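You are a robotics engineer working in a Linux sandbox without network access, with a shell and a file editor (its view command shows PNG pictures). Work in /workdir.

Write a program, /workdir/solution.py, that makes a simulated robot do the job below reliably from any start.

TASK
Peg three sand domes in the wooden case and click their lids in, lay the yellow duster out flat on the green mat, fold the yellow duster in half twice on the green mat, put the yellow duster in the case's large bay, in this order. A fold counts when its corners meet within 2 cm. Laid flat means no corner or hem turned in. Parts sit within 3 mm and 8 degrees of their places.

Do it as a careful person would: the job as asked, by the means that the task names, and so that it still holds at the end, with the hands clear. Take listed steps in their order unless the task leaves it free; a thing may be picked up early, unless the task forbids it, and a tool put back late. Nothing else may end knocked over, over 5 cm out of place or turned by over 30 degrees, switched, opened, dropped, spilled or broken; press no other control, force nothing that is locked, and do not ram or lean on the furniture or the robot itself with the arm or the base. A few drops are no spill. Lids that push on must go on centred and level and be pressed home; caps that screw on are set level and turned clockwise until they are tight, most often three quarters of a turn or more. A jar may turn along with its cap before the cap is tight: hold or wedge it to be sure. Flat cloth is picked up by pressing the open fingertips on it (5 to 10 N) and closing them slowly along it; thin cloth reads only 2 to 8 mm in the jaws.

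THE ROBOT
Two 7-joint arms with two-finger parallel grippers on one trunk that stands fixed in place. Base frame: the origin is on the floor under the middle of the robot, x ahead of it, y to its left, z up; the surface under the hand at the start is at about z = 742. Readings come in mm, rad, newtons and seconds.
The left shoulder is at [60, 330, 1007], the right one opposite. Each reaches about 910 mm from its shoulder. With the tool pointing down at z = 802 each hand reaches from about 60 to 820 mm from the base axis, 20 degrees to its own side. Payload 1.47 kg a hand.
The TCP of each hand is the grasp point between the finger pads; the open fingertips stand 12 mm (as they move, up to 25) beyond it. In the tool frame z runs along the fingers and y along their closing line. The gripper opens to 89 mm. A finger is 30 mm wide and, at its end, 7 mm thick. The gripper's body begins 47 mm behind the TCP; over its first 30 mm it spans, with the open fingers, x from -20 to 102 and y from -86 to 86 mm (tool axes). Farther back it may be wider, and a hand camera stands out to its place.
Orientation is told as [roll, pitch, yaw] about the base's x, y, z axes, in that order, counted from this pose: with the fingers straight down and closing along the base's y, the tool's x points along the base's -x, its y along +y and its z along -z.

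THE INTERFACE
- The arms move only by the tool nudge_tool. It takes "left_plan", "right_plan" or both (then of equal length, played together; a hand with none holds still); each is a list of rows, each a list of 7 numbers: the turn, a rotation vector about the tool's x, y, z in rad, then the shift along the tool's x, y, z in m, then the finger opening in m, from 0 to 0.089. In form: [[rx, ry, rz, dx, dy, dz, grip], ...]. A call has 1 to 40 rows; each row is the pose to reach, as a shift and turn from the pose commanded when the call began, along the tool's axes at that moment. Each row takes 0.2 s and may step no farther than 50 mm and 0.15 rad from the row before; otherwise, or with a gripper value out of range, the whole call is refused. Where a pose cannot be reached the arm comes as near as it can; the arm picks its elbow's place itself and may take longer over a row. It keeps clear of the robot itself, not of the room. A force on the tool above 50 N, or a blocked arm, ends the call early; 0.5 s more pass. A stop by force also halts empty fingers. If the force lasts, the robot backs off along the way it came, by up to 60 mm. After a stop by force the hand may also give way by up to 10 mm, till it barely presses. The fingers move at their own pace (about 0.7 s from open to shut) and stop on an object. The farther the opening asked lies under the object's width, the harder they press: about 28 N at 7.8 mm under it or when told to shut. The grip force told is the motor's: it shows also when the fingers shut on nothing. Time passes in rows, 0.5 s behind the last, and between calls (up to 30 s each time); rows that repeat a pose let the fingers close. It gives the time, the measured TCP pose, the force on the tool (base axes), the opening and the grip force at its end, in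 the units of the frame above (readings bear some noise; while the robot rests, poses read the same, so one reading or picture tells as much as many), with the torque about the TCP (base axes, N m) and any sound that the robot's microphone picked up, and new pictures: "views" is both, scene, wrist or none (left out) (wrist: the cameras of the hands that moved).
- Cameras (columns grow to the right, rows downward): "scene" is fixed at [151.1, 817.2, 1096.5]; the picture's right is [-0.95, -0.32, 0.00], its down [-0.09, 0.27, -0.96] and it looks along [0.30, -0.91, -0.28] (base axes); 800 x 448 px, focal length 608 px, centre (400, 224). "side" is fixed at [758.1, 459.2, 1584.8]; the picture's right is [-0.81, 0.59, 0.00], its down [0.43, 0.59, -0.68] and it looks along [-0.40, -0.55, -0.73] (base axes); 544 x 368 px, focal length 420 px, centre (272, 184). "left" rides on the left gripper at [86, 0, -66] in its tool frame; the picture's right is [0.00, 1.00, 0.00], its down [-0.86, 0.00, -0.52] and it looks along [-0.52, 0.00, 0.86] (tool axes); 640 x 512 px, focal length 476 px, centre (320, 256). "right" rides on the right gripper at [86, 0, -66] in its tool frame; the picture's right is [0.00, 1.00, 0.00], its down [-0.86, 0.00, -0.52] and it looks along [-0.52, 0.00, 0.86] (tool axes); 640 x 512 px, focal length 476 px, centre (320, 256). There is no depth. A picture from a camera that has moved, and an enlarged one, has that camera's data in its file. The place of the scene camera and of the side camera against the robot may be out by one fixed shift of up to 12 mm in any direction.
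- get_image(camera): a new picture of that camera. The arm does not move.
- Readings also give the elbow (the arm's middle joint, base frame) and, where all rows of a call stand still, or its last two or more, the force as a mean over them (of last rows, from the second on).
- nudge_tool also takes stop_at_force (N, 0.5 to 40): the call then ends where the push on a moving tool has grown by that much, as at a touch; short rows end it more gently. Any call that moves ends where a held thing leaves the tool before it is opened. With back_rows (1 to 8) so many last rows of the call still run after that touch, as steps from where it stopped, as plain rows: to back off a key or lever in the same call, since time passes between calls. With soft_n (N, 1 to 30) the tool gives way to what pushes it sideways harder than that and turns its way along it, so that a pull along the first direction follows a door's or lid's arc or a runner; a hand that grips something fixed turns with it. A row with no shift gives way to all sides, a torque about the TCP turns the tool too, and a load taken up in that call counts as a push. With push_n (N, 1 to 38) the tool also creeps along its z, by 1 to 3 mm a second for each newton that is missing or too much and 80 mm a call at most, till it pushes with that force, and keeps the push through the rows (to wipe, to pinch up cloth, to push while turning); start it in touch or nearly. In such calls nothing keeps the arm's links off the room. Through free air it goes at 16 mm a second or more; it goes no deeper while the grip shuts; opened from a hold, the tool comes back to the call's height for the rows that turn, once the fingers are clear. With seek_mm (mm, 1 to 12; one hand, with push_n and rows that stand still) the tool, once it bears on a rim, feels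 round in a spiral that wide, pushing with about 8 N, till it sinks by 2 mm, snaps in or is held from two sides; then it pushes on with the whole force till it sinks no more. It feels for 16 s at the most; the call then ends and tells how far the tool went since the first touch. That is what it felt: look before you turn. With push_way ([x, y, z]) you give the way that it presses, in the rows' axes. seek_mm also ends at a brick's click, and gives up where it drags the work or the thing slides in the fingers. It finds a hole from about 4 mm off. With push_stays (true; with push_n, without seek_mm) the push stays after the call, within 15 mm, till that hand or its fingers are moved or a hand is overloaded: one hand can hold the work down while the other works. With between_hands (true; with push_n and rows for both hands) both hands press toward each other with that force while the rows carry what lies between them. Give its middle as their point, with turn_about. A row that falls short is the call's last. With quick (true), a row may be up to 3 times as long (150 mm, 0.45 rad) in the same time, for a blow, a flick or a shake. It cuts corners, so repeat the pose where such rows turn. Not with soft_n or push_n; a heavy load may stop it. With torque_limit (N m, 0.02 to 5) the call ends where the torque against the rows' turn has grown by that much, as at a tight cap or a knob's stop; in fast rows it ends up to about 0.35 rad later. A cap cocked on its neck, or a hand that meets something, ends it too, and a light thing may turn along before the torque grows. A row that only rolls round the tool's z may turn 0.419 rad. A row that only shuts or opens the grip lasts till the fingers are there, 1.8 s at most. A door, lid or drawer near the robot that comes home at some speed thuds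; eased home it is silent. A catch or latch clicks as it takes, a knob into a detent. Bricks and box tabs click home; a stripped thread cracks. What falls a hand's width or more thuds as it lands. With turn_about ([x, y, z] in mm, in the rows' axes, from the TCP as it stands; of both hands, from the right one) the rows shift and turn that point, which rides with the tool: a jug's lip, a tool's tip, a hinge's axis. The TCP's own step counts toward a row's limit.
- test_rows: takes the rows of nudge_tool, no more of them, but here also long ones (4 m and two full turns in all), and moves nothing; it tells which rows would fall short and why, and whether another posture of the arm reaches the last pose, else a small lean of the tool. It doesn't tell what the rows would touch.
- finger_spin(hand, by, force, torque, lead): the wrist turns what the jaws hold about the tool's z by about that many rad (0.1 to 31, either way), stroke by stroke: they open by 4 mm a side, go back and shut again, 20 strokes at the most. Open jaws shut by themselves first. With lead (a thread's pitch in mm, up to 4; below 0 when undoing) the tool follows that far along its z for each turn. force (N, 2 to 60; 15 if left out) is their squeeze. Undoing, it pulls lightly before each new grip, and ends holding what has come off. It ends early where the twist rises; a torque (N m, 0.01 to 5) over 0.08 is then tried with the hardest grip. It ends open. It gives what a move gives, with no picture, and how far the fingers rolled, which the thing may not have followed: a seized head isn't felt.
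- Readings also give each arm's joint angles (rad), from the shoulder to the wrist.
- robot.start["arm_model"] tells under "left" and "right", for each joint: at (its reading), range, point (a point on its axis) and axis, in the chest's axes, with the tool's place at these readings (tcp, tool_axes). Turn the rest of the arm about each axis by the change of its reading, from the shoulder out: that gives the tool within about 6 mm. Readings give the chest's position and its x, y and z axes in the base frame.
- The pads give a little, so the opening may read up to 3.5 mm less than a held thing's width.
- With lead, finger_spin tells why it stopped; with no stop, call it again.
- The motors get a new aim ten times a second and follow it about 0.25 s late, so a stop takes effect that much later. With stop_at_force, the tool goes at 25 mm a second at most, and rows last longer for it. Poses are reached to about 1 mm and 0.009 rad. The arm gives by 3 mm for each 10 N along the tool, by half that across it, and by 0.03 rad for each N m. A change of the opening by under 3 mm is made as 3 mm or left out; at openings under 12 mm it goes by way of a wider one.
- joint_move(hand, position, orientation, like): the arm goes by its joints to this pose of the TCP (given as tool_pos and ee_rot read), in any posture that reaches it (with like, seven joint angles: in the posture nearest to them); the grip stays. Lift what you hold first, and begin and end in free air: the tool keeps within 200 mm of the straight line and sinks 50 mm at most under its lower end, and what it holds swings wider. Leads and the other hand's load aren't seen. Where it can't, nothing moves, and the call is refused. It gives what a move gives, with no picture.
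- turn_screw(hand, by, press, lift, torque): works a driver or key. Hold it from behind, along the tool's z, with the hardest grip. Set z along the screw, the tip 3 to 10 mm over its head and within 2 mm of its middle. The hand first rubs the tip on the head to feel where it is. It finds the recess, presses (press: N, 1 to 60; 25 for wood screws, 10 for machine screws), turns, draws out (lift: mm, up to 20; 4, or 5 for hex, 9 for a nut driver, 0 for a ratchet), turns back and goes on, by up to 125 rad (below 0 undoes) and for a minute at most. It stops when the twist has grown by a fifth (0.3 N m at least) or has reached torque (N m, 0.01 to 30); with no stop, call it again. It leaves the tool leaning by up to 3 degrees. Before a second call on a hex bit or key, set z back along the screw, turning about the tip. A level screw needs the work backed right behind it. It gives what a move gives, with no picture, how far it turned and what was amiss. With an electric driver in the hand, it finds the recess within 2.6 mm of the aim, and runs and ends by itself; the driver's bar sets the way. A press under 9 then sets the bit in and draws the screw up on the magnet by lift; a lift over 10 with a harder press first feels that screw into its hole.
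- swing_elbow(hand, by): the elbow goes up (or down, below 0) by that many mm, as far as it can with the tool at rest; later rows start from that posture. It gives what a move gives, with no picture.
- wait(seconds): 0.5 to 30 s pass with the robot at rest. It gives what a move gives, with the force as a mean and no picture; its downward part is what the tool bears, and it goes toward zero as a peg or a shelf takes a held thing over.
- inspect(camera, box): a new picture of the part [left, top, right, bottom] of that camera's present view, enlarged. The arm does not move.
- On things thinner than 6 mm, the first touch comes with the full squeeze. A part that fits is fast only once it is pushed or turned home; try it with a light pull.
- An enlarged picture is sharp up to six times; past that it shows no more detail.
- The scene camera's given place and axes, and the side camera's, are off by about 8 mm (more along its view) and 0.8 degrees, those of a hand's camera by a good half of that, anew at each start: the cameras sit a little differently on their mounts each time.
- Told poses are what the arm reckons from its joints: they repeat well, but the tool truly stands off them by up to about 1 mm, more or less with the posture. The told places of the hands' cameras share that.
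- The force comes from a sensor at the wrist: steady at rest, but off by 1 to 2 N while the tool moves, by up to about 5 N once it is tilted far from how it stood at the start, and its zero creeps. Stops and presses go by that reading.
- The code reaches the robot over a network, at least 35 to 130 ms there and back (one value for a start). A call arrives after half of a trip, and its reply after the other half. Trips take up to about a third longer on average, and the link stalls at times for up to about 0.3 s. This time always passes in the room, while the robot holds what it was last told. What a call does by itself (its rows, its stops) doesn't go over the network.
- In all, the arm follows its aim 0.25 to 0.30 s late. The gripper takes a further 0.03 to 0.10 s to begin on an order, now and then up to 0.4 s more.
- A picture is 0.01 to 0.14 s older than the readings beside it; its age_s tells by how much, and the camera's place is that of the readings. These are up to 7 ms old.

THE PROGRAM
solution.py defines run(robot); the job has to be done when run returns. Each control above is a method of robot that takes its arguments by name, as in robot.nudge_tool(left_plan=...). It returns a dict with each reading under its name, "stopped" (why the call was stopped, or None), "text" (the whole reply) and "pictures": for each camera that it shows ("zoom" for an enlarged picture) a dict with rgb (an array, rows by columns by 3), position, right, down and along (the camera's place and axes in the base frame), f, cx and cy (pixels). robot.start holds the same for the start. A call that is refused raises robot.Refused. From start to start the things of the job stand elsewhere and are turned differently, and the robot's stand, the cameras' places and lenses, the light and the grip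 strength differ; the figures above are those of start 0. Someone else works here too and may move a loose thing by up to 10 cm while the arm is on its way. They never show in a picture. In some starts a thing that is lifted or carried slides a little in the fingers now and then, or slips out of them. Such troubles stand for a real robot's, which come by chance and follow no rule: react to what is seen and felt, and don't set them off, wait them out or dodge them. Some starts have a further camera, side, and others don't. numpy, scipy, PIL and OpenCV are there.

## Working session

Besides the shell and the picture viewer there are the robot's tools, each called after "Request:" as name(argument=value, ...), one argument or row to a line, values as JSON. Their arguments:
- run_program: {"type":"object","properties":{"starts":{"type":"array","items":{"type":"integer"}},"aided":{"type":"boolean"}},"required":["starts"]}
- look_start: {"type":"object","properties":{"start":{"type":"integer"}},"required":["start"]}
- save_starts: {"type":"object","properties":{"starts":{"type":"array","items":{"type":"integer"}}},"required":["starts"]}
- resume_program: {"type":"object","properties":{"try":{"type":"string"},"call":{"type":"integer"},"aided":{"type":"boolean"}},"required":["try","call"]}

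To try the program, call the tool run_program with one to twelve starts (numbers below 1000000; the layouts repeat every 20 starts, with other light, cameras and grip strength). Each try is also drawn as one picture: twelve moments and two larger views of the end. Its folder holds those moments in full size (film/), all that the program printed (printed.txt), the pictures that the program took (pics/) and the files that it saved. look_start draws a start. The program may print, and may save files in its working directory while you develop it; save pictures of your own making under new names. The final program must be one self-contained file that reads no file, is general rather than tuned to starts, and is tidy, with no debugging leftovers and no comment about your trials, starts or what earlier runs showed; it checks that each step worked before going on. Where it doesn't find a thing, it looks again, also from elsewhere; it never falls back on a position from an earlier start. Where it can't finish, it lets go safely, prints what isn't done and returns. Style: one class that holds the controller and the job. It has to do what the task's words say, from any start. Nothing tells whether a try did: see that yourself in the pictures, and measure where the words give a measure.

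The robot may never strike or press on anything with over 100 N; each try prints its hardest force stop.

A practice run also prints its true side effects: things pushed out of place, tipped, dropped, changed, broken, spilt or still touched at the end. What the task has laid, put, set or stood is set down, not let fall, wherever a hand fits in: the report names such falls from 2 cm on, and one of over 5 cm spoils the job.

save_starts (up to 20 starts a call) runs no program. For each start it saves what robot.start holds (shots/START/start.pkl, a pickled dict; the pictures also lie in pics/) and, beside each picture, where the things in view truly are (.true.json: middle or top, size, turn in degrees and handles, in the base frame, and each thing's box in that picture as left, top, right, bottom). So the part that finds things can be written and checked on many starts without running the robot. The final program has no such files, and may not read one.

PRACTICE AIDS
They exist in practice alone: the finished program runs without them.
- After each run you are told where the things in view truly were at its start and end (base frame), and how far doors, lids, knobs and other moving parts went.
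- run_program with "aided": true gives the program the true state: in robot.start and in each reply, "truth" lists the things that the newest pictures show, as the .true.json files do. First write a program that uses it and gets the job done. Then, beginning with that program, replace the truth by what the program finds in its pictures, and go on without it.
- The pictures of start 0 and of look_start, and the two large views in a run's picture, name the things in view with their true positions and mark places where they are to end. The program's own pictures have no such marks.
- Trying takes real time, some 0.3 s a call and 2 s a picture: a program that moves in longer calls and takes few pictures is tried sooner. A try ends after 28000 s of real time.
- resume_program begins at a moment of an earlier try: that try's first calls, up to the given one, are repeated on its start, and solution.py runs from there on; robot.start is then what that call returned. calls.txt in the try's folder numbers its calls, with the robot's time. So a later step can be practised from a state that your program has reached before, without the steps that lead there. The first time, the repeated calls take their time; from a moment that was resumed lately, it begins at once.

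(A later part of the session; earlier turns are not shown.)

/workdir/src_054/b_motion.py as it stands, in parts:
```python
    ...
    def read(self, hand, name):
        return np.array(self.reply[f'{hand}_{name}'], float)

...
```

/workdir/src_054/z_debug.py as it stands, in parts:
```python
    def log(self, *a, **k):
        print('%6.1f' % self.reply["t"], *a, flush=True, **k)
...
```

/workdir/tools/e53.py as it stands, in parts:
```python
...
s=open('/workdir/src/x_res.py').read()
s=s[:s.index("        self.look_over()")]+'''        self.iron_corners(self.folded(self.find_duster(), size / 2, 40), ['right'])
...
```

```bash
cd /workdir; cat src/b_motion.py src/z_debug.py src/x_full.py src/x_res.py src/x_run.py src/x_parts.py tools/state.py tools/build.sh tools/ed.py tools/rs.sh
```

```text
    def __init__(self, robot):
        self.robot = robot
        self.reply = robot.start
        model = self.reply['arm_model']
        self.shoulder = {h: np.add(self.reply['chest position'], model[h]['point'][0]) for h in HANDS}
        self.sense = {h: np.sign(model[h]['axis'][0][2]) for h in HANDS}
        self.links = {h: SimpleNamespace(**{k: np.array(v, float) for k, v in model[h].items()}) for h in HANDS}
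        self.place, self.attitude, self.grip = {}, {}, {}
        for h in HANDS:
            self.sync(h, rewind=True)
            self.grip[h] = 0.0 if self.read(h, 'finger_force') > 3 else min(89.0, float(self.read(h, 'width')))
        self.wall = self.shoulder['right'][1] - 160
        self.mounts, self.lenses = {h: np.zeros(6) for h in HANDS}, {}
        self.mat, self.near_x, self.left_y, self.case, self.board = None, None, None, None, None
        self.free, self.loose, self.mistaken, self.held = None, {}, [], None
        self.pegged, self.lidded = [None] * 3, [None] * 3
        self.snaps, self.board_pushes = 0, 0
        self.random = np.random.default_rng(0)
        self.truth, self.shots, self.t0, self.mode, self.tag = robot.start.get('truth'), 0, time.time(), dict(self.MODE), ''  #dbg

    # ------------------------------------------------------------------ the arms' geometry

    def read(self, hand, name):
        return np.array(self.reply[f'{hand}_{name}'], float)

    def easy_yaw(self, hand, place):
        """The yaw that leaves the last joint in the middle of its range."""
        return bearing(np.asarray(place)[:2] - self.shoulder[hand][:2]) - np.pi

    def yaw_along(self, hand, place, way, period=np.pi):
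        """The easiest yaw that lies along this way, give or take whole periods."""
        easy = self.easy_yaw(hand, place)
        return easy + wrap(bearing(way) - easy, period)

    def arm(self, hand, places, attitudes):
        """Where the arm lies for an array of tool poses, with its elbow up."""
        shoulder, axes = self.shoulder[hand], axes_of(attitudes)
        z = axes[..., 2]
        hand_balls = places[:, None] + HAND_BALLS[:, :3] @ axes.transpose(0, 2, 1)
        flange = hand_balls[:, -1]
        offset = unit((flange - shoulder) * [1, 1, 0])
        for _ in range(3):
            offset = unit(offset - z * (offset * z).sum(1, keepdims=True))
            wrist = flange - 76 * offset
            span, out = norm(wrist - shoulder), unit((wrist - shoulder) * [1, 1, 0])
            rise = np.arcsin((wrist - shoulder)[:, 2] / span) + np.arccos(
                np.clip((UPPER_ARM ** 2 + span ** 2 - FOREARM ** 2) / (2 * UPPER_ARM * span), -1, 1))
            elbow = shoulder + UPPER_ARM * (out * np.cos(rise)[:, None] + UP * np.sin(rise)[:, None])
            dip = np.arctan2((wrist - elbow)[:, 2], ((wrist - elbow) * out).sum(1)) - 0.222
            forearm = out * np.cos(dip)[:, None] + UP * np.sin(dip)[:, None]
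            bend = np.arctan2((z * out).sum(1) * np.sin(dip) - z[:, 2] * np.cos(dip), (z * forearm).sum(1))
            offset = np.where(bend[:, None] > 0.15, forearm, out)
        offset = unit(flange - wrist)
        guess = bearing(places - shoulder) - np.pi - attitudes[:, 0]
        roll = guess + wrap(np.arctan2(-(offset * axes[..., 1]).sum(1), (offset * axes[..., 0]).sum(1)) - guess)
        links = [wrist, (2 * wrist + elbow) / 3, (wrist + 2 * elbow) / 3, elbow, (elbow + shoulder) / 2]
        return SimpleNamespace(axes=axes, balls=np.concatenate([hand_balls, np.stack(links, 1)], 1), wrist=wrist,
                               elbow=elbow, out=out, span=span, bend=bend, roll=roll)

    def wall_shortfall(self, hand, arm):
        """By how much the arm comes too near the wall beside the table."""
        ahead = ((arm.elbow - self.shoulder[hand]) * arm.out).sum(1)
        swung = self.shoulder[hand][1] + 0.6 * np.minimum(ahead - 52, 0) + 52 * arm.out[:, 1]
        nearest = np.min([(arm.balls[:, :6, 1] - RADII[:6]).min(1) - 25, arm.wrist[:, 1] - 152,
                          np.minimum(arm.elbow[:, 1], swung) - 152], 0)
        return np.maximum(self.wall - nearest, 0)

    def misfit(self, hand, places, attitudes, nearest=190):
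        """Zero for tool poses that the arm reaches clear of the room, with its wrist no nearer than that to its
        shoulder; else about the mm that it lacks."""
        arm = self.arm(hand, places, attitudes)
        edges = places[:, None] + HAND_EDGES @ arm.axes.transpose(0, 2, 1)
        lacks = [arm.span - 625, nearest - arm.span, 100 * (0.25 - arm.bend), 100 * (abs(arm.roll) - 2.8),
                 (self.ground(edges, 15) + 8 - edges[..., 2]).max(1),
                 (self.ground(arm.balls[:, 3:7], 40) + 8 + RADII[3:7] - arm.balls[:, 3:7, 2]).max(1)]
        return np.maximum(lacks, 0).sum(0) + self.wall_shortfall(hand, arm)

    def ground(self, xy, margin):
        """The height of what stands at these places: the mat, the case's rim, its large bay or its domes."""
        if self.case is None:
            return np.full(xy.shape[:-1], TABLE)
        xy = local(xy, self.case)
        blocks = [((PEG_OFFSET, 0), np.array([21, 91]) + margin), ((BAY_OFFSET, 0), BAY_HALF - margin), (0, CASE_HALF + margin)]
        return np.select([(abs(xy - middle) < half).all(-1) for middle, half in blocks], [792.0, CASE_FLOOR, CASE_TOP], TABLE)

    def best_pose(self, hand, tip, yaw, lean=(0, 0), leans=LEANS, flat=True):
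        """The pose that fits and leans most nearly as asked, with the fingertips (flat: their lowest edge) at tip."""
        for options in (np.array([lean], float), leans):
            attitudes = np.c_[np.full(len(options), yaw), options]
            axes = axes_of(attitudes)
            places = tip - axes @ FINGERTIP + flat * UP * (15 * abs(axes[:, 2, :1]) + 5 * abs(axes[:, 2, 1:2]))
            lack = self.misfit(hand, places, attitudes)
            cost = norm(options - lean) + 0.1 * lack
            k = np.argmin(cost)
            if lack[k] == 0:
                break
        return SimpleNamespace(place=places[k], attitude=attitudes[k], lack=lack[k], cost=cost[k])

    @staticmethod
    def gaps_between(lefts, rights):
        """The room between the arms for each of these left and each of these right ones, given by their balls."""
        apart = cdist(lefts.reshape(-1, 3), rights.reshape(-1, 3)).reshape(len(lefts), len(RADII), len(rights), -1)
        return (apart - RADII[:, None, None] - RADII).min((1, 3))

    def arms_gap(self, left, right):
        return self.gaps_between(*(self.arm(h, p.place[None], p.attitude[None]).balls for h, p in zip(HANDS, (left, right))))[0, 0]

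    def chain(self, hand, joints):
        """The TCP, the tool's axes, the elbow and the Jacobian for an array of joint angles."""
        links = self.links[hand]
        turn, shift = np.tile(np.eye(3), (len(joints), 1, 1)), self.shoulder[hand] - links.point[0]
        points, axes = [], []
        for point, axis, change in zip(links.point, unit(links.axis), (joints - links.at).T):
            points.append(turn @ point + shift)
            axes.append(turn @ axis)
            turn = turn @ Rotation.from_rotvec(np.outer(change, axis)).as_matrix()
            shift = points[-1] - turn @ point
        tcp = turn @ links.tcp + shift
        jacobian = np.concatenate([np.cross(axes, tcp - points) / 1000, axes], 2).transpose(1, 2, 0)
        return tcp, turn @ links.tool_axes.T, points[3], jacobian

    def reach(self, hand, joints, place, axes):
        """The joint angles and the elbow with which an arm reaches a pose nearby; like the arm, it changes them least."""
        for _ in range(2):
            tcp, tool, elbow, jacobian = self.chain(hand, joints)
            error = np.c_[(place - tcp) / 1000, Rotation.from_matrix(axes @ tool.transpose(0, 2, 1)).as_rotvec()]
            inverse = jacobian.transpose(0, 2, 1) @ np.linalg.inv(jacobian @ jacobian.transpose(0, 2, 1) + 1e-5 * np.eye(6))
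            joints = joints + (inverse @ error[..., None])[..., 0]
        return joints, elbow

    def elbow_room(self, hand, joints, way):
        """How far each of these postures keeps the elbow off the wall and high up, and the joints off their limits
        and off the shoulder's dead point, while the hand follows the way."""
        room, (low, high) = np.full(len(joints), np.inf), self.links[hand].range.T
        for (a, u), (b, v) in zip([(self.place[hand], self.attitude[hand])] + way, way):
            for s in np.linspace(0, 1, 2 + int(norm(b - a) / 30 + norm(v - u) / 0.15))[1:]:
                joints, elbow = self.reach(hand, joints, a + s * (b - a), axes_of(u + s * (v - u)))
                room = np.min([room, elbow[:, 1] - self.wall - 140, elbow[:, 2] - TABLE - 220, abs(elbow[:, 1]) - 60,
                               15 + 100 * np.minimum(joints - low, high - joints).min(1),
                               50 * np.hypot(joints[:, 1], np.cos(joints[:, 2]))], 0)
        return room

    # ------------------------------------------------------------------ motion

    def order(self, control, **arguments):
        try:
            self.reply = control(**arguments)
        except self.robot.Refused as refusal:
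            raise Trouble(f'a move was refused: {refusal}') from None
        self.watch()  #dbg

    def mind_elbow(self, hand, way):
        """Swivels an arm about its resting hand where the posture that it has leaves too little room on that way."""
        place, axes = self.place[hand], axes_of(self.attitude[hand])
        postures = [self.read(hand, 'joint angles')[None]]
        if self.elbow_room(hand, postures[0], way)[0] > 18:
            return
        for sign in (1, -1):
            onward = sign * np.eye(7)[0]
            for _ in range(12):
                free = np.linalg.svd(self.chain(hand, postures[-1])[3][0])[2][-1]
                onward = free * np.sign(free @ onward)
                postures.append(self.reach(hand, postures[-1] + 0.2 * onward, place, axes)[0])
            postures.reverse()
        postures = np.concatenate(postures)
        room = self.elbow_room(hand, postures, way)
        room = np.minimum(room[1:-1], (room[:-2] + room[2:]) / 2)
        steps = int(np.argmax(np.minimum(room, 35) - 0.7 * abs(np.arange(-11, 12)))) - 11
        self.log('elbow', hand, steps, np.round(room[[11, 11 + steps]]))  #dbg
        for k in np.linspace(0, steps, 1 + (abs(steps) + 2) // 3)[1:]:
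            self.move_joints(hand, place, axes, postures[12 + round(k)])
        if steps: self.log('   joints off', np.round(self.read(hand, 'joint angles') - postures[12 + steps], 2).tolist())  #dbg

    def sync(self, hand, rewind=False):
        """Takes the measured pose for the commanded one; with rewind, the yaw's whole turns come from the joints."""
        self.place[hand] = self.read(hand, 'tool_pos')
        if rewind:
            yaw = self.easy_yaw(hand, self.place[hand]) - self.sense[hand] * self.read(hand, 'joint angles')[6]
        else:
            yaw = self.attitude[hand][0]
        self.attitude[hand] = attitude_of(self.tool_axes(hand), yaw)

    def tool_axes(self, hand):
        return Rotation.from_euler('xyz', self.read(hand, 'ee_rot')).as_matrix() @ DOWN

    def fingertip(self, hand):
        return self.place[hand] + axes_of(self.attitude[hand]) @ FINGERTIP

    def play(self, ways, step=45.0, hold=0, **options):
        """Takes the hands through their waypoints (place, attitude, opening; None keeps a value) together."""
        turn = 0.13
        if options.get('quick'):
            step, turn = 90.0, 0.33
        now = {h: (self.place[h], self.attitude[h], self.grip[h]) for h in ways}
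        poses = {h: [] for h in ways}
        for points in zip(*ways.values()):
            goal = {h: [old if new is None else np.array(new, float) for old, new in zip(now[h], point)]
                    for h, point in zip(ways, points)}
            rows = max(1, *(int(np.ceil(max(norm(goal[h][0] - now[h][0]) / step,
                                            1.08 * norm(goal[h][1] - now[h][1]) / turn))) for h in ways))
            for h, s in itertools.product(ways, np.arange(1, rows + 1) / rows):
                poses[h].append((now[h][0] + s * (goal[h][0] - now[h][0]), now[h][1] + s * (goal[h][1] - now[h][1]),
                                 float(goal[h][2])))
            now = goal
        for h in ways:
            poses[h] += poses[h][-1:] * hold
        for first in range(0, max(map(len, poses.values())), 40):
            self.nudge({h: poses[h][first:first + 40] for h in ways}, options)
            if self.reply['stopped']:
                if 'stop_at_force' in options:
                    return
                raise (Slipped if 'left the tool' in self.reply['stopped'] else Trouble)(self.reply['stopped'])

    def nudge(self, poses, options):
        plans = {}
        for h, rows in poses.items():
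            back = axes_of(self.attitude[h]).T
            plans[h + '_plan'] = [[*map(float, Rotation.from_matrix(back @ axes_of(o)).as_rotvec()),
                                   *map(float, back @ (p - self.place[h]) / 1000), g / 1000] for p, o, g in rows]
        self.order(self.robot.nudge_tool, **plans, **options)
        self.snaps += any(line.startswith('heard') and 'snap' in line for line in self.reply['text'].split('\n'))
        worst = 0
        for h, rows in poses.items():
            self.place[h], self.attitude[h], self.grip[h] = rows[-1]
            off = norm(self.place[h] - self.read(h, 'tool_pos'))
            turned = angle_between(axes_of(self.attitude[h]), self.tool_axes(h))
            felt = self.reply['stopped'] or 'push_n' in options
            if felt or off > 1.5 or turned > 0.02:
                if not felt and (off > 6 or turned > 0.03): self.log('short', h, round(off, 1), round(turned, 3), self.notes())  #dbg
                self.sync(h)
            else:
                self.place[h] = 0.65 * self.place[h] + 0.35 * self.read(h, 'tool_pos')
            worst = max(worst, 0 if felt else off + 100 * turned)
        if worst > 30:
            raise Trouble('a hand fell short of its aim')

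    def shift(self, hands, by, grip=None, **options):
        self.play({h: [(self.place[h] + by, None, grip)] for h in hands}, **options)

    def free_pose(self, hand, place, attitude):
        """The pose, or one near it that fits: leant about the fingertips, and moved off the wall if need be."""
        pose = self.best_pose(hand, place + axes_of(attitude) @ FINGERTIP, attitude[0], attitude[1:], flat=False)
        aside = self.wall_shortfall(hand, self.arm(hand, pose.place[None], pose.attitude[None]))[0]
        return pose.place + [aside, aside, 0], pose.attitude

    def travel(self, goals, height=0.0):
        """Brings hands to (place, attitude, opening) through free air, no lower than height on the way."""
        ways = {}
        for h, (place, attitude, grip) in goals.items():
            start, end = (at(p, max(p[2], height)) for p in (self.place[h], place))
            ways[h] = [(*self.free_pose(h, start + s * (end - start), self.attitude[h] + s * (attitude - self.attitude[h])),
                        grip if s else None) for s in np.linspace(0, 1, 5)] + [(place, attitude, grip)]
        if all(place[2] >= height for place, _, _ in goals.values()):
            ways = {h: way[:-2] + way[-1:] for h, way in ways.items()}
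        if all(self.place[h][2] >= height for h in goals):
            ways = {h: way[1:] for h, way in ways.items()}
        for h, way in ways.items():
            self.mind_elbow(h, [pose[:2] for pose in way])
        self.play(ways, quick=True, hold=1)

    def move_joints(self, hand, place, axes, like):
        self.order(self.robot.joint_move, hand=hand, position=place.tolist(), like=[float(q) for q in like],
                   orientation=Rotation.from_matrix(axes @ DOWN).as_euler('xyz').tolist())
        self.sync(hand, rewind=True)
        if self.reply['stopped']:
            raise Trouble(self.reply['stopped'])

    def posture(self, hand, place, attitude):
        """Goes to a pose by the joints, ending with the elbow up and the shoulder half turned."""
        arm = self.arm(hand, place[None], attitude[None])
        way, sense = bearing(arm.out[0]), self.sense[hand]
        first = 0.5 * way + 0.1 if hand == 'right' else way
        self.move_joints(hand, place, axes_of(attitude), [sense * first, 0, sense * (way - first), 2, 0, 1.2, sense * arm.roll[0]])

    def tidy_arm(self, hand):
        """Brings an elbow that has strayed sideways or down back up."""
        place, attitude = self.place[hand], self.attitude[hand]
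        strayed = norm(self.read(hand, 'elbow') - self.arm(hand, place[None], attitude[None]).elbow[0])
        if strayed > 90 or abs(self.read(hand, 'joint angles')[0]) > 1.4:
            self.posture(hand, place, attitude)

    def open_wide(self, hand):
        if self.read(hand, 'width') < 87:
            self.shift([hand], 0, grip=89, hold=2)

    def view_pose(self, hand, aim, distance, yaw, tilt=0.0):
        """The pose that fits and has the camera look at aim from that far, as nearly as it can from straight above
        (or tilted by so much, with the tool more upright)."""
        lean = (tilt - CAMERA_TILT) * heading(yaw)
        attitudes = np.c_[np.full(len(LEANS) + 1, yaw), np.r_[[lean], LEANS]]
        axes = axes_of(attitudes)
        places = aim - axes @ (CAMERA + distance * np.array([-np.sin(CAMERA_TILT), 0, np.cos(CAMERA_TILT)]))
        k = np.argmin(norm(attitudes[:, 1:] - lean) + 0.1 * self.misfit(hand, places, attitudes))
        return places[k], attitudes[k]

    def log(self, *a, **k):
        print('%6.1f' % self.reply["t"], *a, flush=True, **k)
    def notes(self):
        return [l[:100] for l in self.reply['text'].split('\n') if not l.startswith(('hardest', 'left_', 'right_', 'chest', 't:', 'truth', 'stops so', 'hardest', 'left joints', 'right joints', 'stopped in'))]
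    def say(self, tag, hands):
        self.log(tag, ' | '.join('%s %s o%s F%s w%s ff%s' % (h[0], self.read(h, 'tool_pos').tolist(), np.round(self.attitude[h], 2).tolist(), self.read(h, 'wrist_force').tolist(), self.read(h, 'width'), self.read(h, 'finger_force')) for h in hands), *self.notes())
    def watch(self):
        r = self.reply
        if r['t'] > self.mode.get('limit', 1e9): raise KeyError('time limit')
        with open('track.txt', 'a') as f:
            f.write(json.dumps({k: (np.asarray(v).tolist() if k != 'text' else [l for l in v.split('\n') if not l.startswith(('left_', 'right_', 'chest', 't:', 'truth'))]) for k, v in r.items() if k not in ('pictures', 'truth')}) + '\n')
        if r['stopped'] and 'as much as was asked' not in r['stopped']: self.log('STOPPED', r['stopped'], self.notes())
    def keep(self, pic, hand):
        import sys
        f, zoom = sys._getframe(2), ''
        if f.f_code.co_name == 'zoom': f, zoom = f.f_back, 'z'
        while f.f_code.co_name in ('<listcomp>', '<dictcomp>', 'outline_seen'): f = f.f_back
        who = f.f_code.co_name
        if who == 'true_corners' or (self.tag == '' and not self.mode.get('all')): return
        self.shots += 1
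        name = 'p%03d_%s%s_%s' % (self.shots, zoom, self.tag + ('' if who in ('find_duster', 'folded', 'look_in_case') else '-' + who), hand)
        Image.fromarray(np.asarray(pic['rgb'])).save(name + '.png')
        d = {k: np.asarray(v).tolist() for k, v in pic.items() if k not in ('rgb', 'soft')}; d['truth'] = self.truth; d['t'] = self.reply['t']
        if name.endswith('_right'): self.log('PIC', name)
        json.dump(d, open(name + '.json', 'w'))
    def thing(self, name):
        found = [t for t in self.truth or [] if t['name'] == name]
        return found[0] if found else None
    def cloth_truth(self):
        d = self.thing('yellow duster')
        if d:
            c = np.array(d['own_corners'])
            self.log('  TRUE corners', np.round(c).astype(int).tolist(), 'open', d['lies_open'], 'top', d['top_z'], 'dist', [int(norm(c[i] - c[j])) for i, j in ((0, 1), (1, 2), (2, 3), (3, 0), (0, 2), (1, 3))])


    def tell(self, tag, part):
        near = [t for t in self.truth or [] if t['name'].endswith(part.solid.kind)]
        t = min(near, key=lambda t: norm(t['centre'] - part.centre)) if near else None
        self.log(tag, part.solid.kind, np.round(part.centre, 1), 'tilt %.1f az %.2f match %.2f score %.0f' % (np.degrees(part.tilt), bearing(part.axis), part.match, part.score), 'true %s %s' % (t['centre'], t['tilt']) if t and tag[:3] in ('top', 'bot') else '')

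    def show(self, name):
        shape = self.find_duster(name); q = self.square_of(shape)
        self.log('SHAPE', name, 'area', round(shape.area), q and ('sides', np.round(q.sides).tolist(), 'wavy', round(q.wavy), 'blunt', np.round(q.blunt).tolist(), 'skew', round(q.skew)))
        return q

    def setup(self, name):
        s = self.STATES[name]
        self.mounts = dict(zip(HANDS, np.array(s['cal']).reshape(2, 6)))
        self.mat, self.near_x, self.case = np.array(s['mat']), s['near'], np.array(s['case'])
        self.wall, self.left_y = self.mat[1] - 30, self.case[1] - 170

    def peek(self, aim, half, name, camera='scene'):
        if not hasattr(self, 'fixed'):
            self.fixed = {k: np.array(v) for k, v in self.robot.get_image(camera=camera)['pictures'][camera].items() if k in ('position', 'right', 'down', 'along', 'f', 'cx', 'cy')}
        c = project(self.fixed, aim); size = np.array([1.5, 1]) * half * self.fixed['f'] / norm(aim - self.fixed['position'])
        c = np.clip(c, size, np.array([800, 448]) - size)
        told = self.robot.inspect(camera=camera, box=[int(v) for v in (*(c - size), *(c + size))])['pictures']['zoom']
        self.shots += 1
        Image.fromarray(np.asarray(told['rgb'])).save('p%02d_%s.png' % (self.shots, name))

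    def true_corners(self, tag):
        if not self.truth: return
        self.picture('right')
        if not self.thing('yellow duster'): return
        c = np.array(self.thing('yellow duster')['own_corners'])
        self.log('  TRUE', tag, np.round(c - UP * TABLE).astype(int).tolist())
        return c

    def gaps(self, tag):
        d = self.thing('yellow duster')
        if d:
            c = np.array(d['own_corners']); dist = norm(c[:, None] - c)
            self.log('GAPS', tag, np.round(c - [*c[:, :2].mean(0), TABLE]).astype(int).tolist(), 'near', np.round(np.sort(dist, 1)[:, 1]).tolist(), 'max %.0f' % dist.max())


    MODE = dict(smooth=0.025, allow=(9.5, 20, 20), limit=1350)

    def test(self):
        self.mode['smooth'] = (0.025, 0.012)[int(abs(self.read('left', 'tool_pos')[0]) * 10) % 2]
        self.log('MODE', self.mode)
        self.work()
        self.log('FINISHED'); self.gaps('final')
        while self.truth and all(self.lidded) and self.reply['t'] < self.mode['limit'] - 330:
            self.put_duster_away()
            self.log('FINISHED'); self.gaps('final')
            self.travel({h: self.rest_pose(h) for h in HANDS}, 860)

    MODE = dict(state='046_start104', smooth=0.025, allow=(8.5, 20, 20))

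    def test(self):
        self.setup(self.mode['state'])
        for h in HANDS: self.picture(h)
        self.tag = 'fold1'
        square = self.square_of(self.find_duster())
        size = DUSTER[::1 if self.hem_of(square, np.array([0, 1.0])).breadth < SIDE else -1]
        square = self.finish_fold(size / [1, 2], 8.5)
        self.tag = 'raw'
        self.second_fold(square)
        self.iron_corners(self.folded(self.find_duster(), size / 2, 40), ['right'])
        self.tag = 'slid'
        self.iron_corners(self.folded(self.find_duster(), size / 2, 40), ['left'])
        self.tag = 'fold2'
        self.folded(self.find_duster(), size / 2, 30)


def run(robot):
    import traceback, io, contextlib
    if 'arm_model' not in robot.start:
        print('no model', list(robot.start)); robot.start['arm_model'] = Job.MODEL
    job = Job(robot)
    with open('log.txt', 'w') as f, contextlib.redirect_stdout(f):
        try:
            job.test()
        except Exception:
            print(traceback.format_exc())
    print('real %.0f' % (time.time() - job.t0))

    def test(self):
        self.mode = dict(parts=7)
        self.survey()
        self.log('domes', self.fit_parts(DOME, self.pegged, self.peg_dome))
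        if all(self.pegged): self.log('lids', self.fit_parts(LID, self.lidded, self.click_lid))
        self.travel({h: self.rest_pose(h) for h in HANDS}, 860)


def run(robot):
    import traceback, io, contextlib
    job = Job(robot)
    with open('log.txt', 'w') as f, contextlib.redirect_stdout(f):
        try:
            job.test()
        except Exception:
            print(traceback.format_exc())
    print('real %.0f' % (time.time() - job.t0), job.pegged, job.lidded)
import sys,re,ast
src=open('/workdir/src/y_state.py').read().split('\n')
S={}
for name in sys.argv[1:]:
    log=open(f'/workdir/runs/{name}/log.txt').read()
    cal=ast.literal_eval(re.search(r'CAL (\[.*?\])',log).group(1))[:12]
    m=re.search(r'mat \[\s*(\S+)\s+(\S+)\] near (\S+)',log)
    case=ast.literal_eval(re.search(r'OVER case (\[.*?\])',log).group(1))
    S[name]=dict(cal=cal,mat=[float(m.group(1)),float(m.group(2))],near=float(m.group(3)),case=case)
    t=float(re.findall(r'(\S+) GAPS fold1',log)[0])
    calls=[l for l in open(f'/workdir/runs/{name}/calls.txt') if abs(float(l.split()[1])-t)<1.0]
    print(name,t,calls)
src[0]='    STATES = '+repr(S)
open('/workdir/src/y_state.py','w').write('\n'.join(src))
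#!/bin/bash
# build.sh experiment-file
cd /workdir/src; cat a_head.py a_solid.py b_job.py b_motion.py c_vision.py c_fit.py $(ls d_*.py 2>/dev/null) $(ls e_*.py) f_job.py z_debug.py y_state.py $1 x_run.py > ../solution.py; python3 -c "import ast;ast.parse(open('/workdir/solution.py').read())"
grep -oE "^    def \w+" ../solution.py | sort | uniq -d | sed 's/^/DUPLICATE/'
import re
def sub(f,a,b):
    f='/workdir/src/'+f; s=open(f).read(); assert s.count(a)==1,(f,a,s.count(a)); open(f,'w').write(s.replace(a,b))
def meth(f,name,new):
    f='/workdir/src/'+f; s=open(f).read()
    m=re.search(r'(    @staticmethod\n)?    def '+name+r'\(.*?(?=\n    def |\n    @static|\n    # ---|\Z)',s,re.S); assert m,name
    open(f,'w').write(s[:m.start()]+new.strip('\n')+'\n'+s[m.end():] if new else s[:m.start()]+s[m.end()+1:])
#!/bin/bash
d=$(ls -d /workdir/runs/* | tail -1); echo $d
grep -v "PIC\|press\|worked\|shut\|lifted\|elbow\|stance\|TRUE corners\|TRUE freed\|TRUE ironed\|joints off" $d/log.txt | cut -c1-200
```

```bash
cd /workdir; ls runs | tail -14; for s in 140 159 151 142; do echo == $s; grep -n "FOLDED fold2\|GAPS fold2\|corner left 27\|TRUE pinched\|lifted l\|GAPS bay\|TRUE leg" runs/054_start$s/log.txt | awk '/FOLDED fold2/{p=1} p' | head -14 | cut -c1-220; done
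```

```text
052_start104
053_start104
054_start140
054_start142
054_start144
054_start146
054_start148
054_start151
054_start153
054_start154
054_start155
054_start156
054_start158
054_start159
== 140
353: 769.7 FOLDED fold2 off 11.7 [156. 165.] over [2.0, 6.0, 2.0, 8.0] wavy 9 blunt [2.0, 2.0, 12.0, 2.0] skew 6 rucks 0
354: 769.7 GAPS fold2 [[-5, 8, 6], [-4, 1, 1], [9, -5, 3], [-1, -3, 4]] near [9.0, 6.0, 10.0, 6.0] max 19
363: 775.8 corner left 27 [ 515. -113.] [ 515. -118.]
367: 784.6 lifted l [497.7, -134.7, 791.7] o[-2.36, 0.06, 0.06] F[-0.1, 1.3, -0.4] w2.4 ff22.8
368: 784.6   TRUE pinched [[498, -134, 40], [503, -128, 2], [495, -138, 37], [494, -140, 37]]
376: 800.2   TRUE pinched [[490, -138, 40], [487, -121, 1], [486, -141, 38], [485, -143, 39]]
379: 801.7   TRUE leg [[485, -126, 64], [483, -108, 1], [481, -130, 61], [480, -132, 61]]
381: 803.5   TRUE leg [[479, -68, 84], [465, -66, 1], [476, -71, 81], [474, -73, 82]]
383: 806.1   TRUE leg [[479, 65, 84], [410, -4, 7], [475, 62, 81], [474, 60, 82]]
385: 808.0   TRUE leg [[478, 121, 43], [410, 14, 7], [475, 117, 40], [473, 115, 41]]
391: 816.1 GAPS bay0 [[15, 35, 7], [-65, -84, 7], [28, 22, 9], [21, 28, 10]] near [10.0, 141.0, 9.0, 9.0] max 143
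397: 829.1 GAPS bay [[16, 40, 9], [-67, -87, 7], [29, 20, 8], [22, 27, 11]] near [14.0, 144.0, 10.0, 10.0] max 152
417: 853.0 lifted l [414.0, 55.7, 801.2] o[-3.14, 0.0, 0.0] F[-0.3, 1.8, 0.1] w2.4 ff23.9
438: 917.1 lifted l [412.7, -314.0, 792.0] o[-3.83, 0.11, -0.09] F[-0.2, 1.9, 0.1] w2.8 ff27.6 | r [629.7, -498.0, 790.9] o[-3.82, 0.0, 0.0] F[0.0, 0.4, 0.1] w3.2 ff27.9
== 159
358: 784.2 FOLDED fold2 off 8.4 [156. 165.] over [2.0, 7.0, -0.0, 3.0] wavy 6 blunt [4.0, 1.0, 8.0, 2.0] skew 8 rucks 0
359: 784.2 GAPS fold2 [[-4, 6, 6], [10, -11, 8], [4, -5, 16], [-12, 11, 1]] near [11.0, 12.0, 12.0, 11.0] max 32
368: 791.1 corner left 27 [ 523. -131.] [ 520. -131.]
372: 801.5 lifted l [502.3, -146.0, 791.7] o[-2.45, 0.06, 0.05] F[-0.1, 0.3, 0.0] w2.4 ff27.7
373: 801.5   TRUE pinched [[502, -146, 26], [500, -148, 38], [505, -145, 48], [500, -140, 1]]
381: 815.5   TRUE pinched [[487, -149, 26], [490, -150, 37], [498, -145, 45], [498, -135, 1]]
384: 817.8   TRUE leg [[487, -143, 50], [488, -144, 62], [495, -140, 71], [486, -120, 1]]
386: 819.7   TRUE leg [[476, -69, 70], [477, -70, 81], [484, -66, 91], [463, -66, 1]]
388: 823.1   TRUE leg [[477, 60, 71], [478, 58, 83], [485, 63, 93], [427, -12, 7]]
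390: 825.0   TRUE leg [[476, 116, 28], [477, 115, 39], [484, 119, 49], [426, 12, 7]]
396: 832.0 GAPS bay0 [[7, 24, 7], [23, 24, 11], [19, 36, 15], [-49, -84, 7]] near [16.0, 13.0, 13.0, 122.0] max 138
402: 844.3 GAPS bay [[22, 18, 7], [24, 26, 16], [14, 40, 14], [-58, -83, 7]] near [12.0, 12.0, 17.0, 129.0] max 143
420: 869.4 lifted l [421.8, 46.0, 802.7] o[-3.14, 0.0, -0.0] F[-0.4, 0.3, -0.2] w1.9 ff27.6
442: 930.7 lifted l [587.5, -315.5, 792.1] o[-4.2, 0.32, -0.57] F[-0.3, -0.3, 0.9] w3.6 ff28.2 | r [654.1, -520.9, 795.3] o[-1.31, 0.03, -0.1] F[0.0, 1.1, -0.2] w5.5 ff28.3
== 151
359: 811.5 FOLDED fold2 off 6.9 [165. 156.] over [-4.0, 1.0, 3.0, 4.0] wavy 5 blunt [1.0, 3.0, 6.0, 3.0] skew 2 rucks 0
360: 811.5 GAPS fold2 [[-1, 5, 3], [-2, 7, 1], [0, -6, 11], [3, -7, 9]] near [3.0, 3.0, 4.0, 4.0] max 17
369: 817.8 corner left 27 [660.  26.] [658.  27.]
374: 833.6 lifted l [642.1, 9.7, 794.3] o[-2.33, 0.06, 0.06] F[-0.7, -0.7, -0.3] w3.7 ff21.8
375: 833.6   TRUE pinched [[648, 16, 39], [650, 5, 15], [644, 10, 39], [642, 9, 37]]
383: 849.4   TRUE pinched [[636, 14, 33], [633, -5, 16], [633, 9, 36], [631, 7, 36]]
386: 851.4   TRUE leg [[634, 18, 58], [633, 3, 37], [631, 12, 60], [629, 10, 59]]
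388: 854.1   TRUE leg [[634, 95, 78], [632, 80, 57], [631, 89, 80], [628, 87, 79]]
390: 856.8   TRUE leg [[634, 214, 79], [632, 199, 57], [631, 208, 80], [629, 206, 79]]
392: 858.7   TRUE leg [[634, 269, 38], [631, 253, 17], [631, 263, 40], [628, 261, 39]]
398: 866.3 GAPS bay0 [[12, -5, 9], [-20, -2, 7], [0, 9, 24], [9, -3, 15]] near [7.0, 28.0, 17.0, 7.0] max 32
404: 880.6 GAPS bay [[14, 0, 12], [-22, -14, 7], [-4, 16, 18], [12, 0, 15]] near [4.0, 37.0, 22.0, 4.0] max 40
419: 906.0 lifted l [580.9, 202.1, 799.9] o[-3.14, 0.0, 0.0] F[-0.3, -0.8, -0.2] w1.9 ff21.3
441: 982.7 lifted l [622.9, -159.8, 797.2] o[-4.27, 0.09, -0.18] F[-0.6, -0.1, -0.1] w3.0 ff21.8 | r [713.5, -339.9, 798.4] o[-4.27, -0.0, -0.0] F[1.1, -0.4, -0.3] w7.0 ff4.2
== 142
366: 906.9 FOLDED fold2 off 15.1 [156. 165.] over [11.0, 8.0, 0.0, 3.0] wavy 12 blunt [5.0, 3.0, 15.0, 3.0] skew 5 rucks 165
367: 906.9 GAPS fold2 [[12, -13, 6], [-4, 3, 7], [-2, 4, 1], [-6, 5, 7]] near [23.0, 2.0, 6.0, 2.0] max 25
376: 913.5 corner left 27 [529. -45.] [529. -48.]
380: 923.1 lifted l [510.0, -60.3, 791.4] o[-2.51, 0.07, 0.05] F[0.3, -0.1, -0.2] w2.8 ff27.4
381: 923.1   TRUE pinched [[510, -61, 31], [508, -62, 31], [509, -61, 29], [506, -63, 42]]
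389: 938.8   TRUE pinched [[497, -64, 34], [496, -64, 36], [496, -64, 33], [500, -64, 46]]
392: 940.6   TRUE leg [[495, -56, 55], [494, -56, 56], [494, -56, 53], [495, -57, 67]]
394: 942.8   TRUE leg [[481, 29, 75], [480, 28, 76], [481, 29, 74], [482, 27, 87]]
396: 945.7   TRUE leg [[480, 161, 75], [479, 160, 77], [479, 161, 74], [480, 160, 88]]
398: 947.7   TRUE leg [[479, 215, 34], [478, 214, 35], [478, 215, 32], [479, 214, 46]]
404: 955.0 GAPS bay0 [[10, 0, 9], [-3, 0, 12], [-6, 0, 7], [-1, 0, 17]] near [13.0, 5.0, 6.0, 5.0] max 16
412: 969.5 GAPS bay [[12, -1, 10], [-2, 0, 11], [-6, -1, 7], [-2, 3, 15]] near [14.0, 5.0, 6.0, 5.0] max 18
430: 994.2 lifted l [424.0, 153.4, 802.0] o[-3.14, 0.0, -0.0] F[0.4, 0.3, 0.0] w1.9 ff27.8
456:1058.9 lifted l [430.7, -129.8, 797.9] o[-3.94, -0.0, 0.0] F[0.6, 0.2, 0.0] w7.1 ff2.9 | r [659.8, -383.9, 791.8] o[-3.94, 0.01, -0.0] F[-0.6, 0.9, -0.9] w3.1 ff28.1
```

```bash
cd /workdir; cat > tools/astr.py <<'E'
import sys,glob,re,json,ast,numpy as np
from scipy.spatial.transform import Rotation as R
DOWN=np.diag([-1.,1,-1])
for d in sorted(sum((glob.glob('runs/'+g) for g in sys.argv[1:]),[])):
    try: L=open(d+'/log.txt').read().split('\n'); T=[json.loads(l) for l in open(d+'/track.txt')]
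    except Exception: continue
    for i,l in enumerate(L):
        m=re.match(r'\s*(\S+) corner (left|right) (\d+) ',l)
        if not m: continue
        h=m.group(2); seg=L[i+1:i+12]
        tp=[float(s.split()[0]) for s in seg if ' press ' in s][:1]; tw=[float(s.split()[0]) for s in seg if ' worked ' in s][:1]
        lf=[s for s in seg if ' lifted ' in s][:1]; tr=[s for s in seg if 'TRUE pinched' in s][:1]
        if not(tp and tw and lf): continue
        out=[]
        for t in (tp[0],tw[0]):
            r=min(T,key=lambda r:abs(r['t']-t)); ax=R.from_euler('xyz',r[h+'_ee_rot']).as_matrix()@DOWN
            F=np.array(r[h+'_wrist_force']); M=np.array(r[h+'_wrist_torque'])@ax
            out.append('Fz%5.1f Mx/F%5.0f My/F%4.0f roll%6.3f'%(F[2],1000*M[0]/max(F[2],.5),1000*M[1]/max(F[2],.5),ax[2,1]))
        w=re.search(r' w(\S+)',lf[0]).group(1)
        z=[c[2] for c in ast.literal_eval(tr[0].split('pinched')[1])] if tr else None
        if h=='left': print(d[5:].replace('_start',':'),m.group(1),m.group(3),'|',' | '.join(out),'pitch %.2f'%abs(ax[2,0]),'w',w,z)
E
python3 tools/astr.py '04[6-9]*' '05*' | awk '$3>=27' | cut -c1-170
```

```text
046:100 318.0 27 | Fz  6.7 Mx/F   16 My/F  -8 roll-0.004 | Fz  8.8 Mx/F   -1 My/F  -0 roll 0.000 pitch 0.08 w 3.6 [11, 1, 38, 44]
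046:100 727.6 27 | Fz 11.7 Mx/F   -7 My/F  -9 roll 0.000 | Fz  9.1 Mx/F    1 My/F  -2 roll 0.000 pitch 0.08 w 2.9 [44, 1, 12, 57]
046:104 246.5 27 | Fz 10.8 Mx/F  -18 My/F -10 roll-0.000 | Fz  9.1 Mx/F   -6 My/F  -2 roll 0.000 pitch 0.08 w 2.9 [1, 3, 55, 26]
046:104 343.5 27 | Fz  6.9 Mx/F   21 My/F -16 roll 0.000 | Fz  8.1 Mx/F   13 My/F  -6 roll 0.002 pitch 0.09 w 2.6 [23, 27, 24, 54]
046:106 323.4 27 | Fz 11.7 Mx/F  -22 My/F  -9 roll 0.000 | Fz 10.3 Mx/F   -6 My/F  -2 roll 0.002 pitch 0.07 w 3.1 [1, 4, 43, 28]
046:106 425.8 27 | Fz  9.7 Mx/F   45 My/F -16 roll-0.002 | Fz  8.6 Mx/F   19 My/F  -2 roll 0.000 pitch 0.08 w 4.3 [31, 22, 44, 50]
046:107 347.0 27 | Fz  9.3 Mx/F   56 My/F -11 roll 0.002 | Fz 10.5 Mx/F    7 My/F  -6 roll 0.002 pitch 0.08 w 3.1 [40, 33, 1, 1]
046:107 444.6 27 | Fz 12.7 Mx/F   12 My/F -23 roll-0.002 | Fz  7.3 Mx/F   10 My/F  -3 roll 0.002 pitch 0.09 w 4.3 [24, 40, 1, 1]
046:108 461.2 27 | Fz  9.1 Mx/F  -19 My/F -25 roll 0.000 | Fz 10.1 Mx/F   -5 My/F  -6 roll 0.002 pitch 0.07 w 2.8 [24, 25, 1, 1]
046:108 555.0 27 | Fz  7.0 Mx/F   -9 My/F -13 roll 0.005 | Fz  8.6 Mx/F   -1 My/F  -2 roll 0.000 pitch 0.09 w 10.1 [24, 42, 5, 22]
046:110 341.2 27 | Fz  8.8 Mx/F  -10 My/F -13 roll 0.000 | Fz  9.5 Mx/F    8 My/F   8 roll 0.000 pitch 0.07 w 3.2 [1, 4, 29, 26]
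046:110 438.7 27 | Fz 12.4 Mx/F   22 My/F -14 roll 0.003 | Fz  7.9 Mx/F    4 My/F  -4 roll 0.003 pitch 0.08 w 4.9 [22, 34, 35, 61]
046:110 745.2 27 | Fz 10.9 Mx/F   -1 My/F  -2 roll 0.000 | Fz  8.8 Mx/F    5 My/F   6 roll 0.000 pitch 0.08 w 3.2 [1, 28, 31, 4]
046:111 318.3 27 | Fz  8.2 Mx/F    5 My/F  -7 roll-0.004 | Fz  9.4 Mx/F    3 My/F  -2 roll 0.002 pitch 0.07 w 3.5 [4, 1, 27, 33]
046:111 415.7 27 | Fz  6.8 Mx/F    9 My/F -11 roll 0.004 | Fz  7.3 Mx/F    1 My/F  -3 roll 0.002 pitch 0.09 w 2.0 [24, 6, 35, 22]
046:116 244.3 27 | Fz  7.9 Mx/F    6 My/F  -8 roll-0.005 | Fz  9.1 Mx/F    5 My/F  -2 roll-0.005 pitch 0.07 w 3.6 [1, 3, 38, 31]
046:116 351.1 27 | Fz 10.6 Mx/F   38 My/F -16 roll 0.000 | Fz  7.0 Mx/F   25 My/F   8 roll 0.003 pitch 0.08 w 6.7 [29, 36, 53, 56]
046:116 722.7 27 | Fz  7.5 Mx/F   -3 My/F -12 roll-0.002 | Fz  7.8 Mx/F   -7 My/F  -6 roll-0.007 pitch 0.07 w 3.6 [25, 61, 5, 2]
046:119 519.4 27 | Fz  9.6 Mx/F  -14 My/F -14 roll 0.000 | Fz  8.7 Mx/F   -7 My/F  -6 roll 0.000 pitch 0.08 w 2.4 [1, 1, 25, 28]
046:119 613.6 27 | Fz 10.0 Mx/F   17 My/F -15 roll 0.000 | Fz  7.5 Mx/F   12 My/F  -6 roll 0.002 pitch 0.08 w 1.6 [25, 1, 43, 31]
046:119 626.0 31 | Fz 10.7 Mx/F   18 My/F -19 roll 0.000 | Fz  8.6 Mx/F   11 My/F  -8 roll 0.002 pitch 0.07 w 4.1 [28, 2, 42, 43]
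047:122 394.7 27 | Fz  6.5 Mx/F   33 My/F -21 roll-0.010 | Fz  9.9 Mx/F    1 My/F -15 roll-0.000 pitch 0.07 w 4.0 [31, 32, 1, 11]
047:125 283.4 27 | Fz 12.8 Mx/F   -2 My/F  -4 roll-0.002 | Fz  7.9 Mx/F  -15 My/F   1 roll-0.002 pitch 0.08 w 2.4 [1, 3, 46, 25]
047:125 388.1 27 | Fz  9.9 Mx/F   40 My/F  -3 roll 0.000 | Fz  9.3 Mx/F   22 My/F   1 roll 0.001 pitch 0.08 w 6.4 [7, 1, 31, 34]
047:126 271.0 27 | Fz  6.7 Mx/F    1 My/F -10 roll-0.002 | Fz 10.0 Mx/F   -5 My/F   3 roll-0.002 pitch 0.08 w 3.9 [1, 3, 35, 25]
047:126 379.7 27 | Fz  6.7 Mx/F   11 My/F  -4 roll 0.002 | Fz  8.2 Mx/F   15 My/F  -3 roll 0.003 pitch 0.08 w 3.6 [4, 5, 19, 12]
047:127 240.5 27 | Fz  7.8 Mx/F    5 My/F -26 roll 0.000 | Fz  8.0 Mx/F   -8 My/F  -7 roll 0.002 pitch 0.07 w 3.7 [39, 34, 1, 3]
047:129 317.5 27 | Fz 12.2 Mx/F    7 My/F  -6 roll 0.002 | Fz  8.6 Mx/F   -7 My/F   5 roll 0.001 pitch 0.08 w 1.5 [13, 28, 1, 1]
047:129 329.4 31 | Fz 10.8 Mx/F  -52 My/F  -2 roll 0.000 | Fz  9.6 Mx/F    1 My/F   3 roll 0.002 pitch 0.07 w 2.0 [13, 43, 25, 1]
047:133 268.3 27 | Fz  8.1 Mx/F  -20 My/F  -9 roll 0.000 | Fz  9.4 Mx/F   -6 My/F  -6 roll 0.000 pitch 0.08 w 3.1 [36, 39, 10, 1]
047:134 531.6 27 | Fz  8.2 Mx/F   21 My/F  -4 roll-0.007 | Fz  8.6 Mx/F   12 My/F  -3 roll-0.002 pitch 0.07 w 4.5 [40, 39, 4, 3]
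048:104 247.7 27 | Fz  7.6 Mx/F   -1 My/F -14 roll 0.002 | Fz  8.1 Mx/F   -4 My/F   0 roll 0.000 pitch 0.08 w 2.6 [1, 3, 55, 25]
049:104 247.7 27 | Fz  6.8 Mx/F   -1 My/F  -8 roll 0.000 | Fz  9.0 Mx/F   -1 My/F  -2 roll 0.000 pitch 0.07 w 2.9 [1, 3, 56, 26]
050:104 247.5 27 | Fz  8.6 Mx/F    3 My/F  -9 roll 0.000 | Fz  9.0 Mx/F   -3 My/F  -3 roll 0.000 pitch 0.07 w 2.9 [1, 3, 54, 24]
054:140 775.8 27 | Fz 11.6 Mx/F   10 My/F -26 roll 0.001 | Fz  7.4 Mx/F   -6 My/F -19 roll 0.001 pitch 0.08 w 2.4 [40, 2, 37, 37]
054:142 913.5 27 | Fz 11.2 Mx/F   42 My/F -25 roll 0.002 | Fz  8.8 Mx/F   11 My/F -20 roll 0.002 pitch 0.09 w 2.8 [31, 31, 29, 42]
054:144 709.5 27 | Fz  9.0 Mx/F   26 My/F -16 roll 0.002 | Fz  7.5 Mx/F   12 My/F  -7 roll 0.003 pitch 0.08 w 6.4 [41, 62, 49, 40]
054:148 1282.5 27 | Fz  8.6 Mx/F   59 My/F -18 roll-0.002 | Fz  6.8 Mx/F   23 My/F  -5 roll 0.000 pitch 0.09 w 3.2 [33, 72, 36, 42]
054:151 817.8 27 | Fz  6.9 Mx/F   20 My/F  17 roll 0.000 | Fz  8.1 Mx/F   12 My/F  13 roll 0.005 pitch 0.08 w 3.7 [39, 15, 39, 37]
054:153 980.4 27 | Fz  8.6 Mx/F   32 My/F -13 roll-0.003 | Fz  9.3 Mx/F   18 My/F  -2 roll 0.000 pitch 0.08 w 3.6 [29, 20, 38, 35]
054:154 593.3 27 | Fz 10.8 Mx/F   19 My/F -14 roll 0.004 | Fz  7.6 Mx/F   10 My/F  -7 roll 0.000 pitch 0.08 w 7.3 [30, 35, 52, 58]
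054:156 1168.7 27 | Fz  7.5 Mx/F   40 My/F -20 roll 0.002 | Fz  7.8 Mx/F   16 My/F -11 roll 0.003 pitch 0.08 w 5.3 [48, 50, 35, 22]
054:159 791.1 27 | Fz  9.5 Mx/F   32 My/F -11 roll 0.005 | Fz  7.8 Mx/F    3 My/F  -4 roll 0.002 pitch 0.08 w 2.4 [26, 38, 48, 1]
```

```bash
cd /workdir; python3 tools/astr.py '047*' '05*' | awk '$3<27' | cut -c1-170
```

```text
051:104 247.6 23 | Fz 12.8 Mx/F    3 My/F  -7 roll-0.000 | Fz  7.6 Mx/F   -5 My/F  -6 roll-0.000 pitch 0.08 w 2.9 [1, 3, 53, 24]
052:104 250.2 23 | Fz  7.9 Mx/F    3 My/F -12 roll-0.002 | Fz  8.4 Mx/F   -1 My/F  -3 roll 0.000 pitch 0.07 w 3.2 [1, 3, 45, 24]
053:104 250.5 23 | Fz  7.8 Mx/F   -8 My/F -10 roll 0.003 | Fz  8.0 Mx/F   12 My/F  -5 roll-0.000 pitch 0.07 w 3.2 [1, 3, 37, 25]
054:140 681.3 23 | Fz  8.0 Mx/F    6 My/F -30 roll 0.005 | Fz  8.9 Mx/F   18 My/F -20 roll 0.001 pitch 0.07 w 2.8 [37, 1, 3, 32]
054:140 1319.0 23 | Fz 10.4 Mx/F   24 My/F -37 roll 0.002 | Fz  8.1 Mx/F   24 My/F -40 roll-0.000 pitch 0.08 w 2.4 [5, 9, 50, 24]
054:142 811.9 23 | Fz  5.9 Mx/F   52 My/F  -5 roll-0.002 | Fz  8.7 Mx/F   13 My/F   1 roll 0.000 pitch 0.07 w 2.8 [29, 9, 1, 14]
054:144 602.2 23 | Fz  7.8 Mx/F  -14 My/F -24 roll 0.002 | Fz  7.9 Mx/F    7 My/F -15 roll 0.002 pitch 0.08 w 2.9 [3, 24, 47, 4]
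054:148 1187.4 23 | Fz 10.3 Mx/F  -17 My/F  -0 roll 0.002 | Fz  8.5 Mx/F   -4 My/F   1 roll 0.000 pitch 0.07 w 2.3 [2, 29, 47, 4]
054:151 703.3 23 | Fz  5.8 Mx/F   20 My/F -20 roll-0.005 | Fz  9.6 Mx/F   -9 My/F -19 roll-0.000 pitch 0.07 w 4.1 [3, 1, 26, 32]
054:153 865.3 23 | Fz  9.1 Mx/F  -24 My/F   3 roll 0.005 | Fz  9.6 Mx/F   -2 My/F   6 roll 0.002 pitch 0.07 w 2.8 [3, 1, 41, 34]
054:154 492.4 23 | Fz  7.0 Mx/F    4 My/F -20 roll-0.009 | Fz  9.3 Mx/F   -2 My/F -12 roll-0.009 pitch 0.07 w 3.1 [1, 7, 30, 27]
054:155 1188.3 23 | Fz  7.6 Mx/F    5 My/F -24 roll-0.009 | Fz  7.2 Mx/F    5 My/F -22 roll-0.009 pitch 0.07 w 2.5 [2, 1, 23, 44]
054:156 738.0 23 | Fz  6.5 Mx/F   43 My/F -15 roll-0.009 | Fz  7.9 Mx/F   11 My/F -12 roll 0.001 pitch 0.07 w 3.6 [32, 4, 1, 12]
054:156 1060.5 23 | Fz  7.6 Mx/F   22 My/F  -6 roll-0.004 | Fz  8.4 Mx/F    9 My/F  -5 roll 0.000 pitch 0.07 w 2.4 [38, 37, 3, 1]
054:159 691.0 23 | Fz  7.8 Mx/F   -4 My/F -14 roll-0.000 | Fz  7.9 Mx/F   -9 My/F -14 roll-0.002 pitch 0.07 w 2.9 [7, 44, 24, 1]
```

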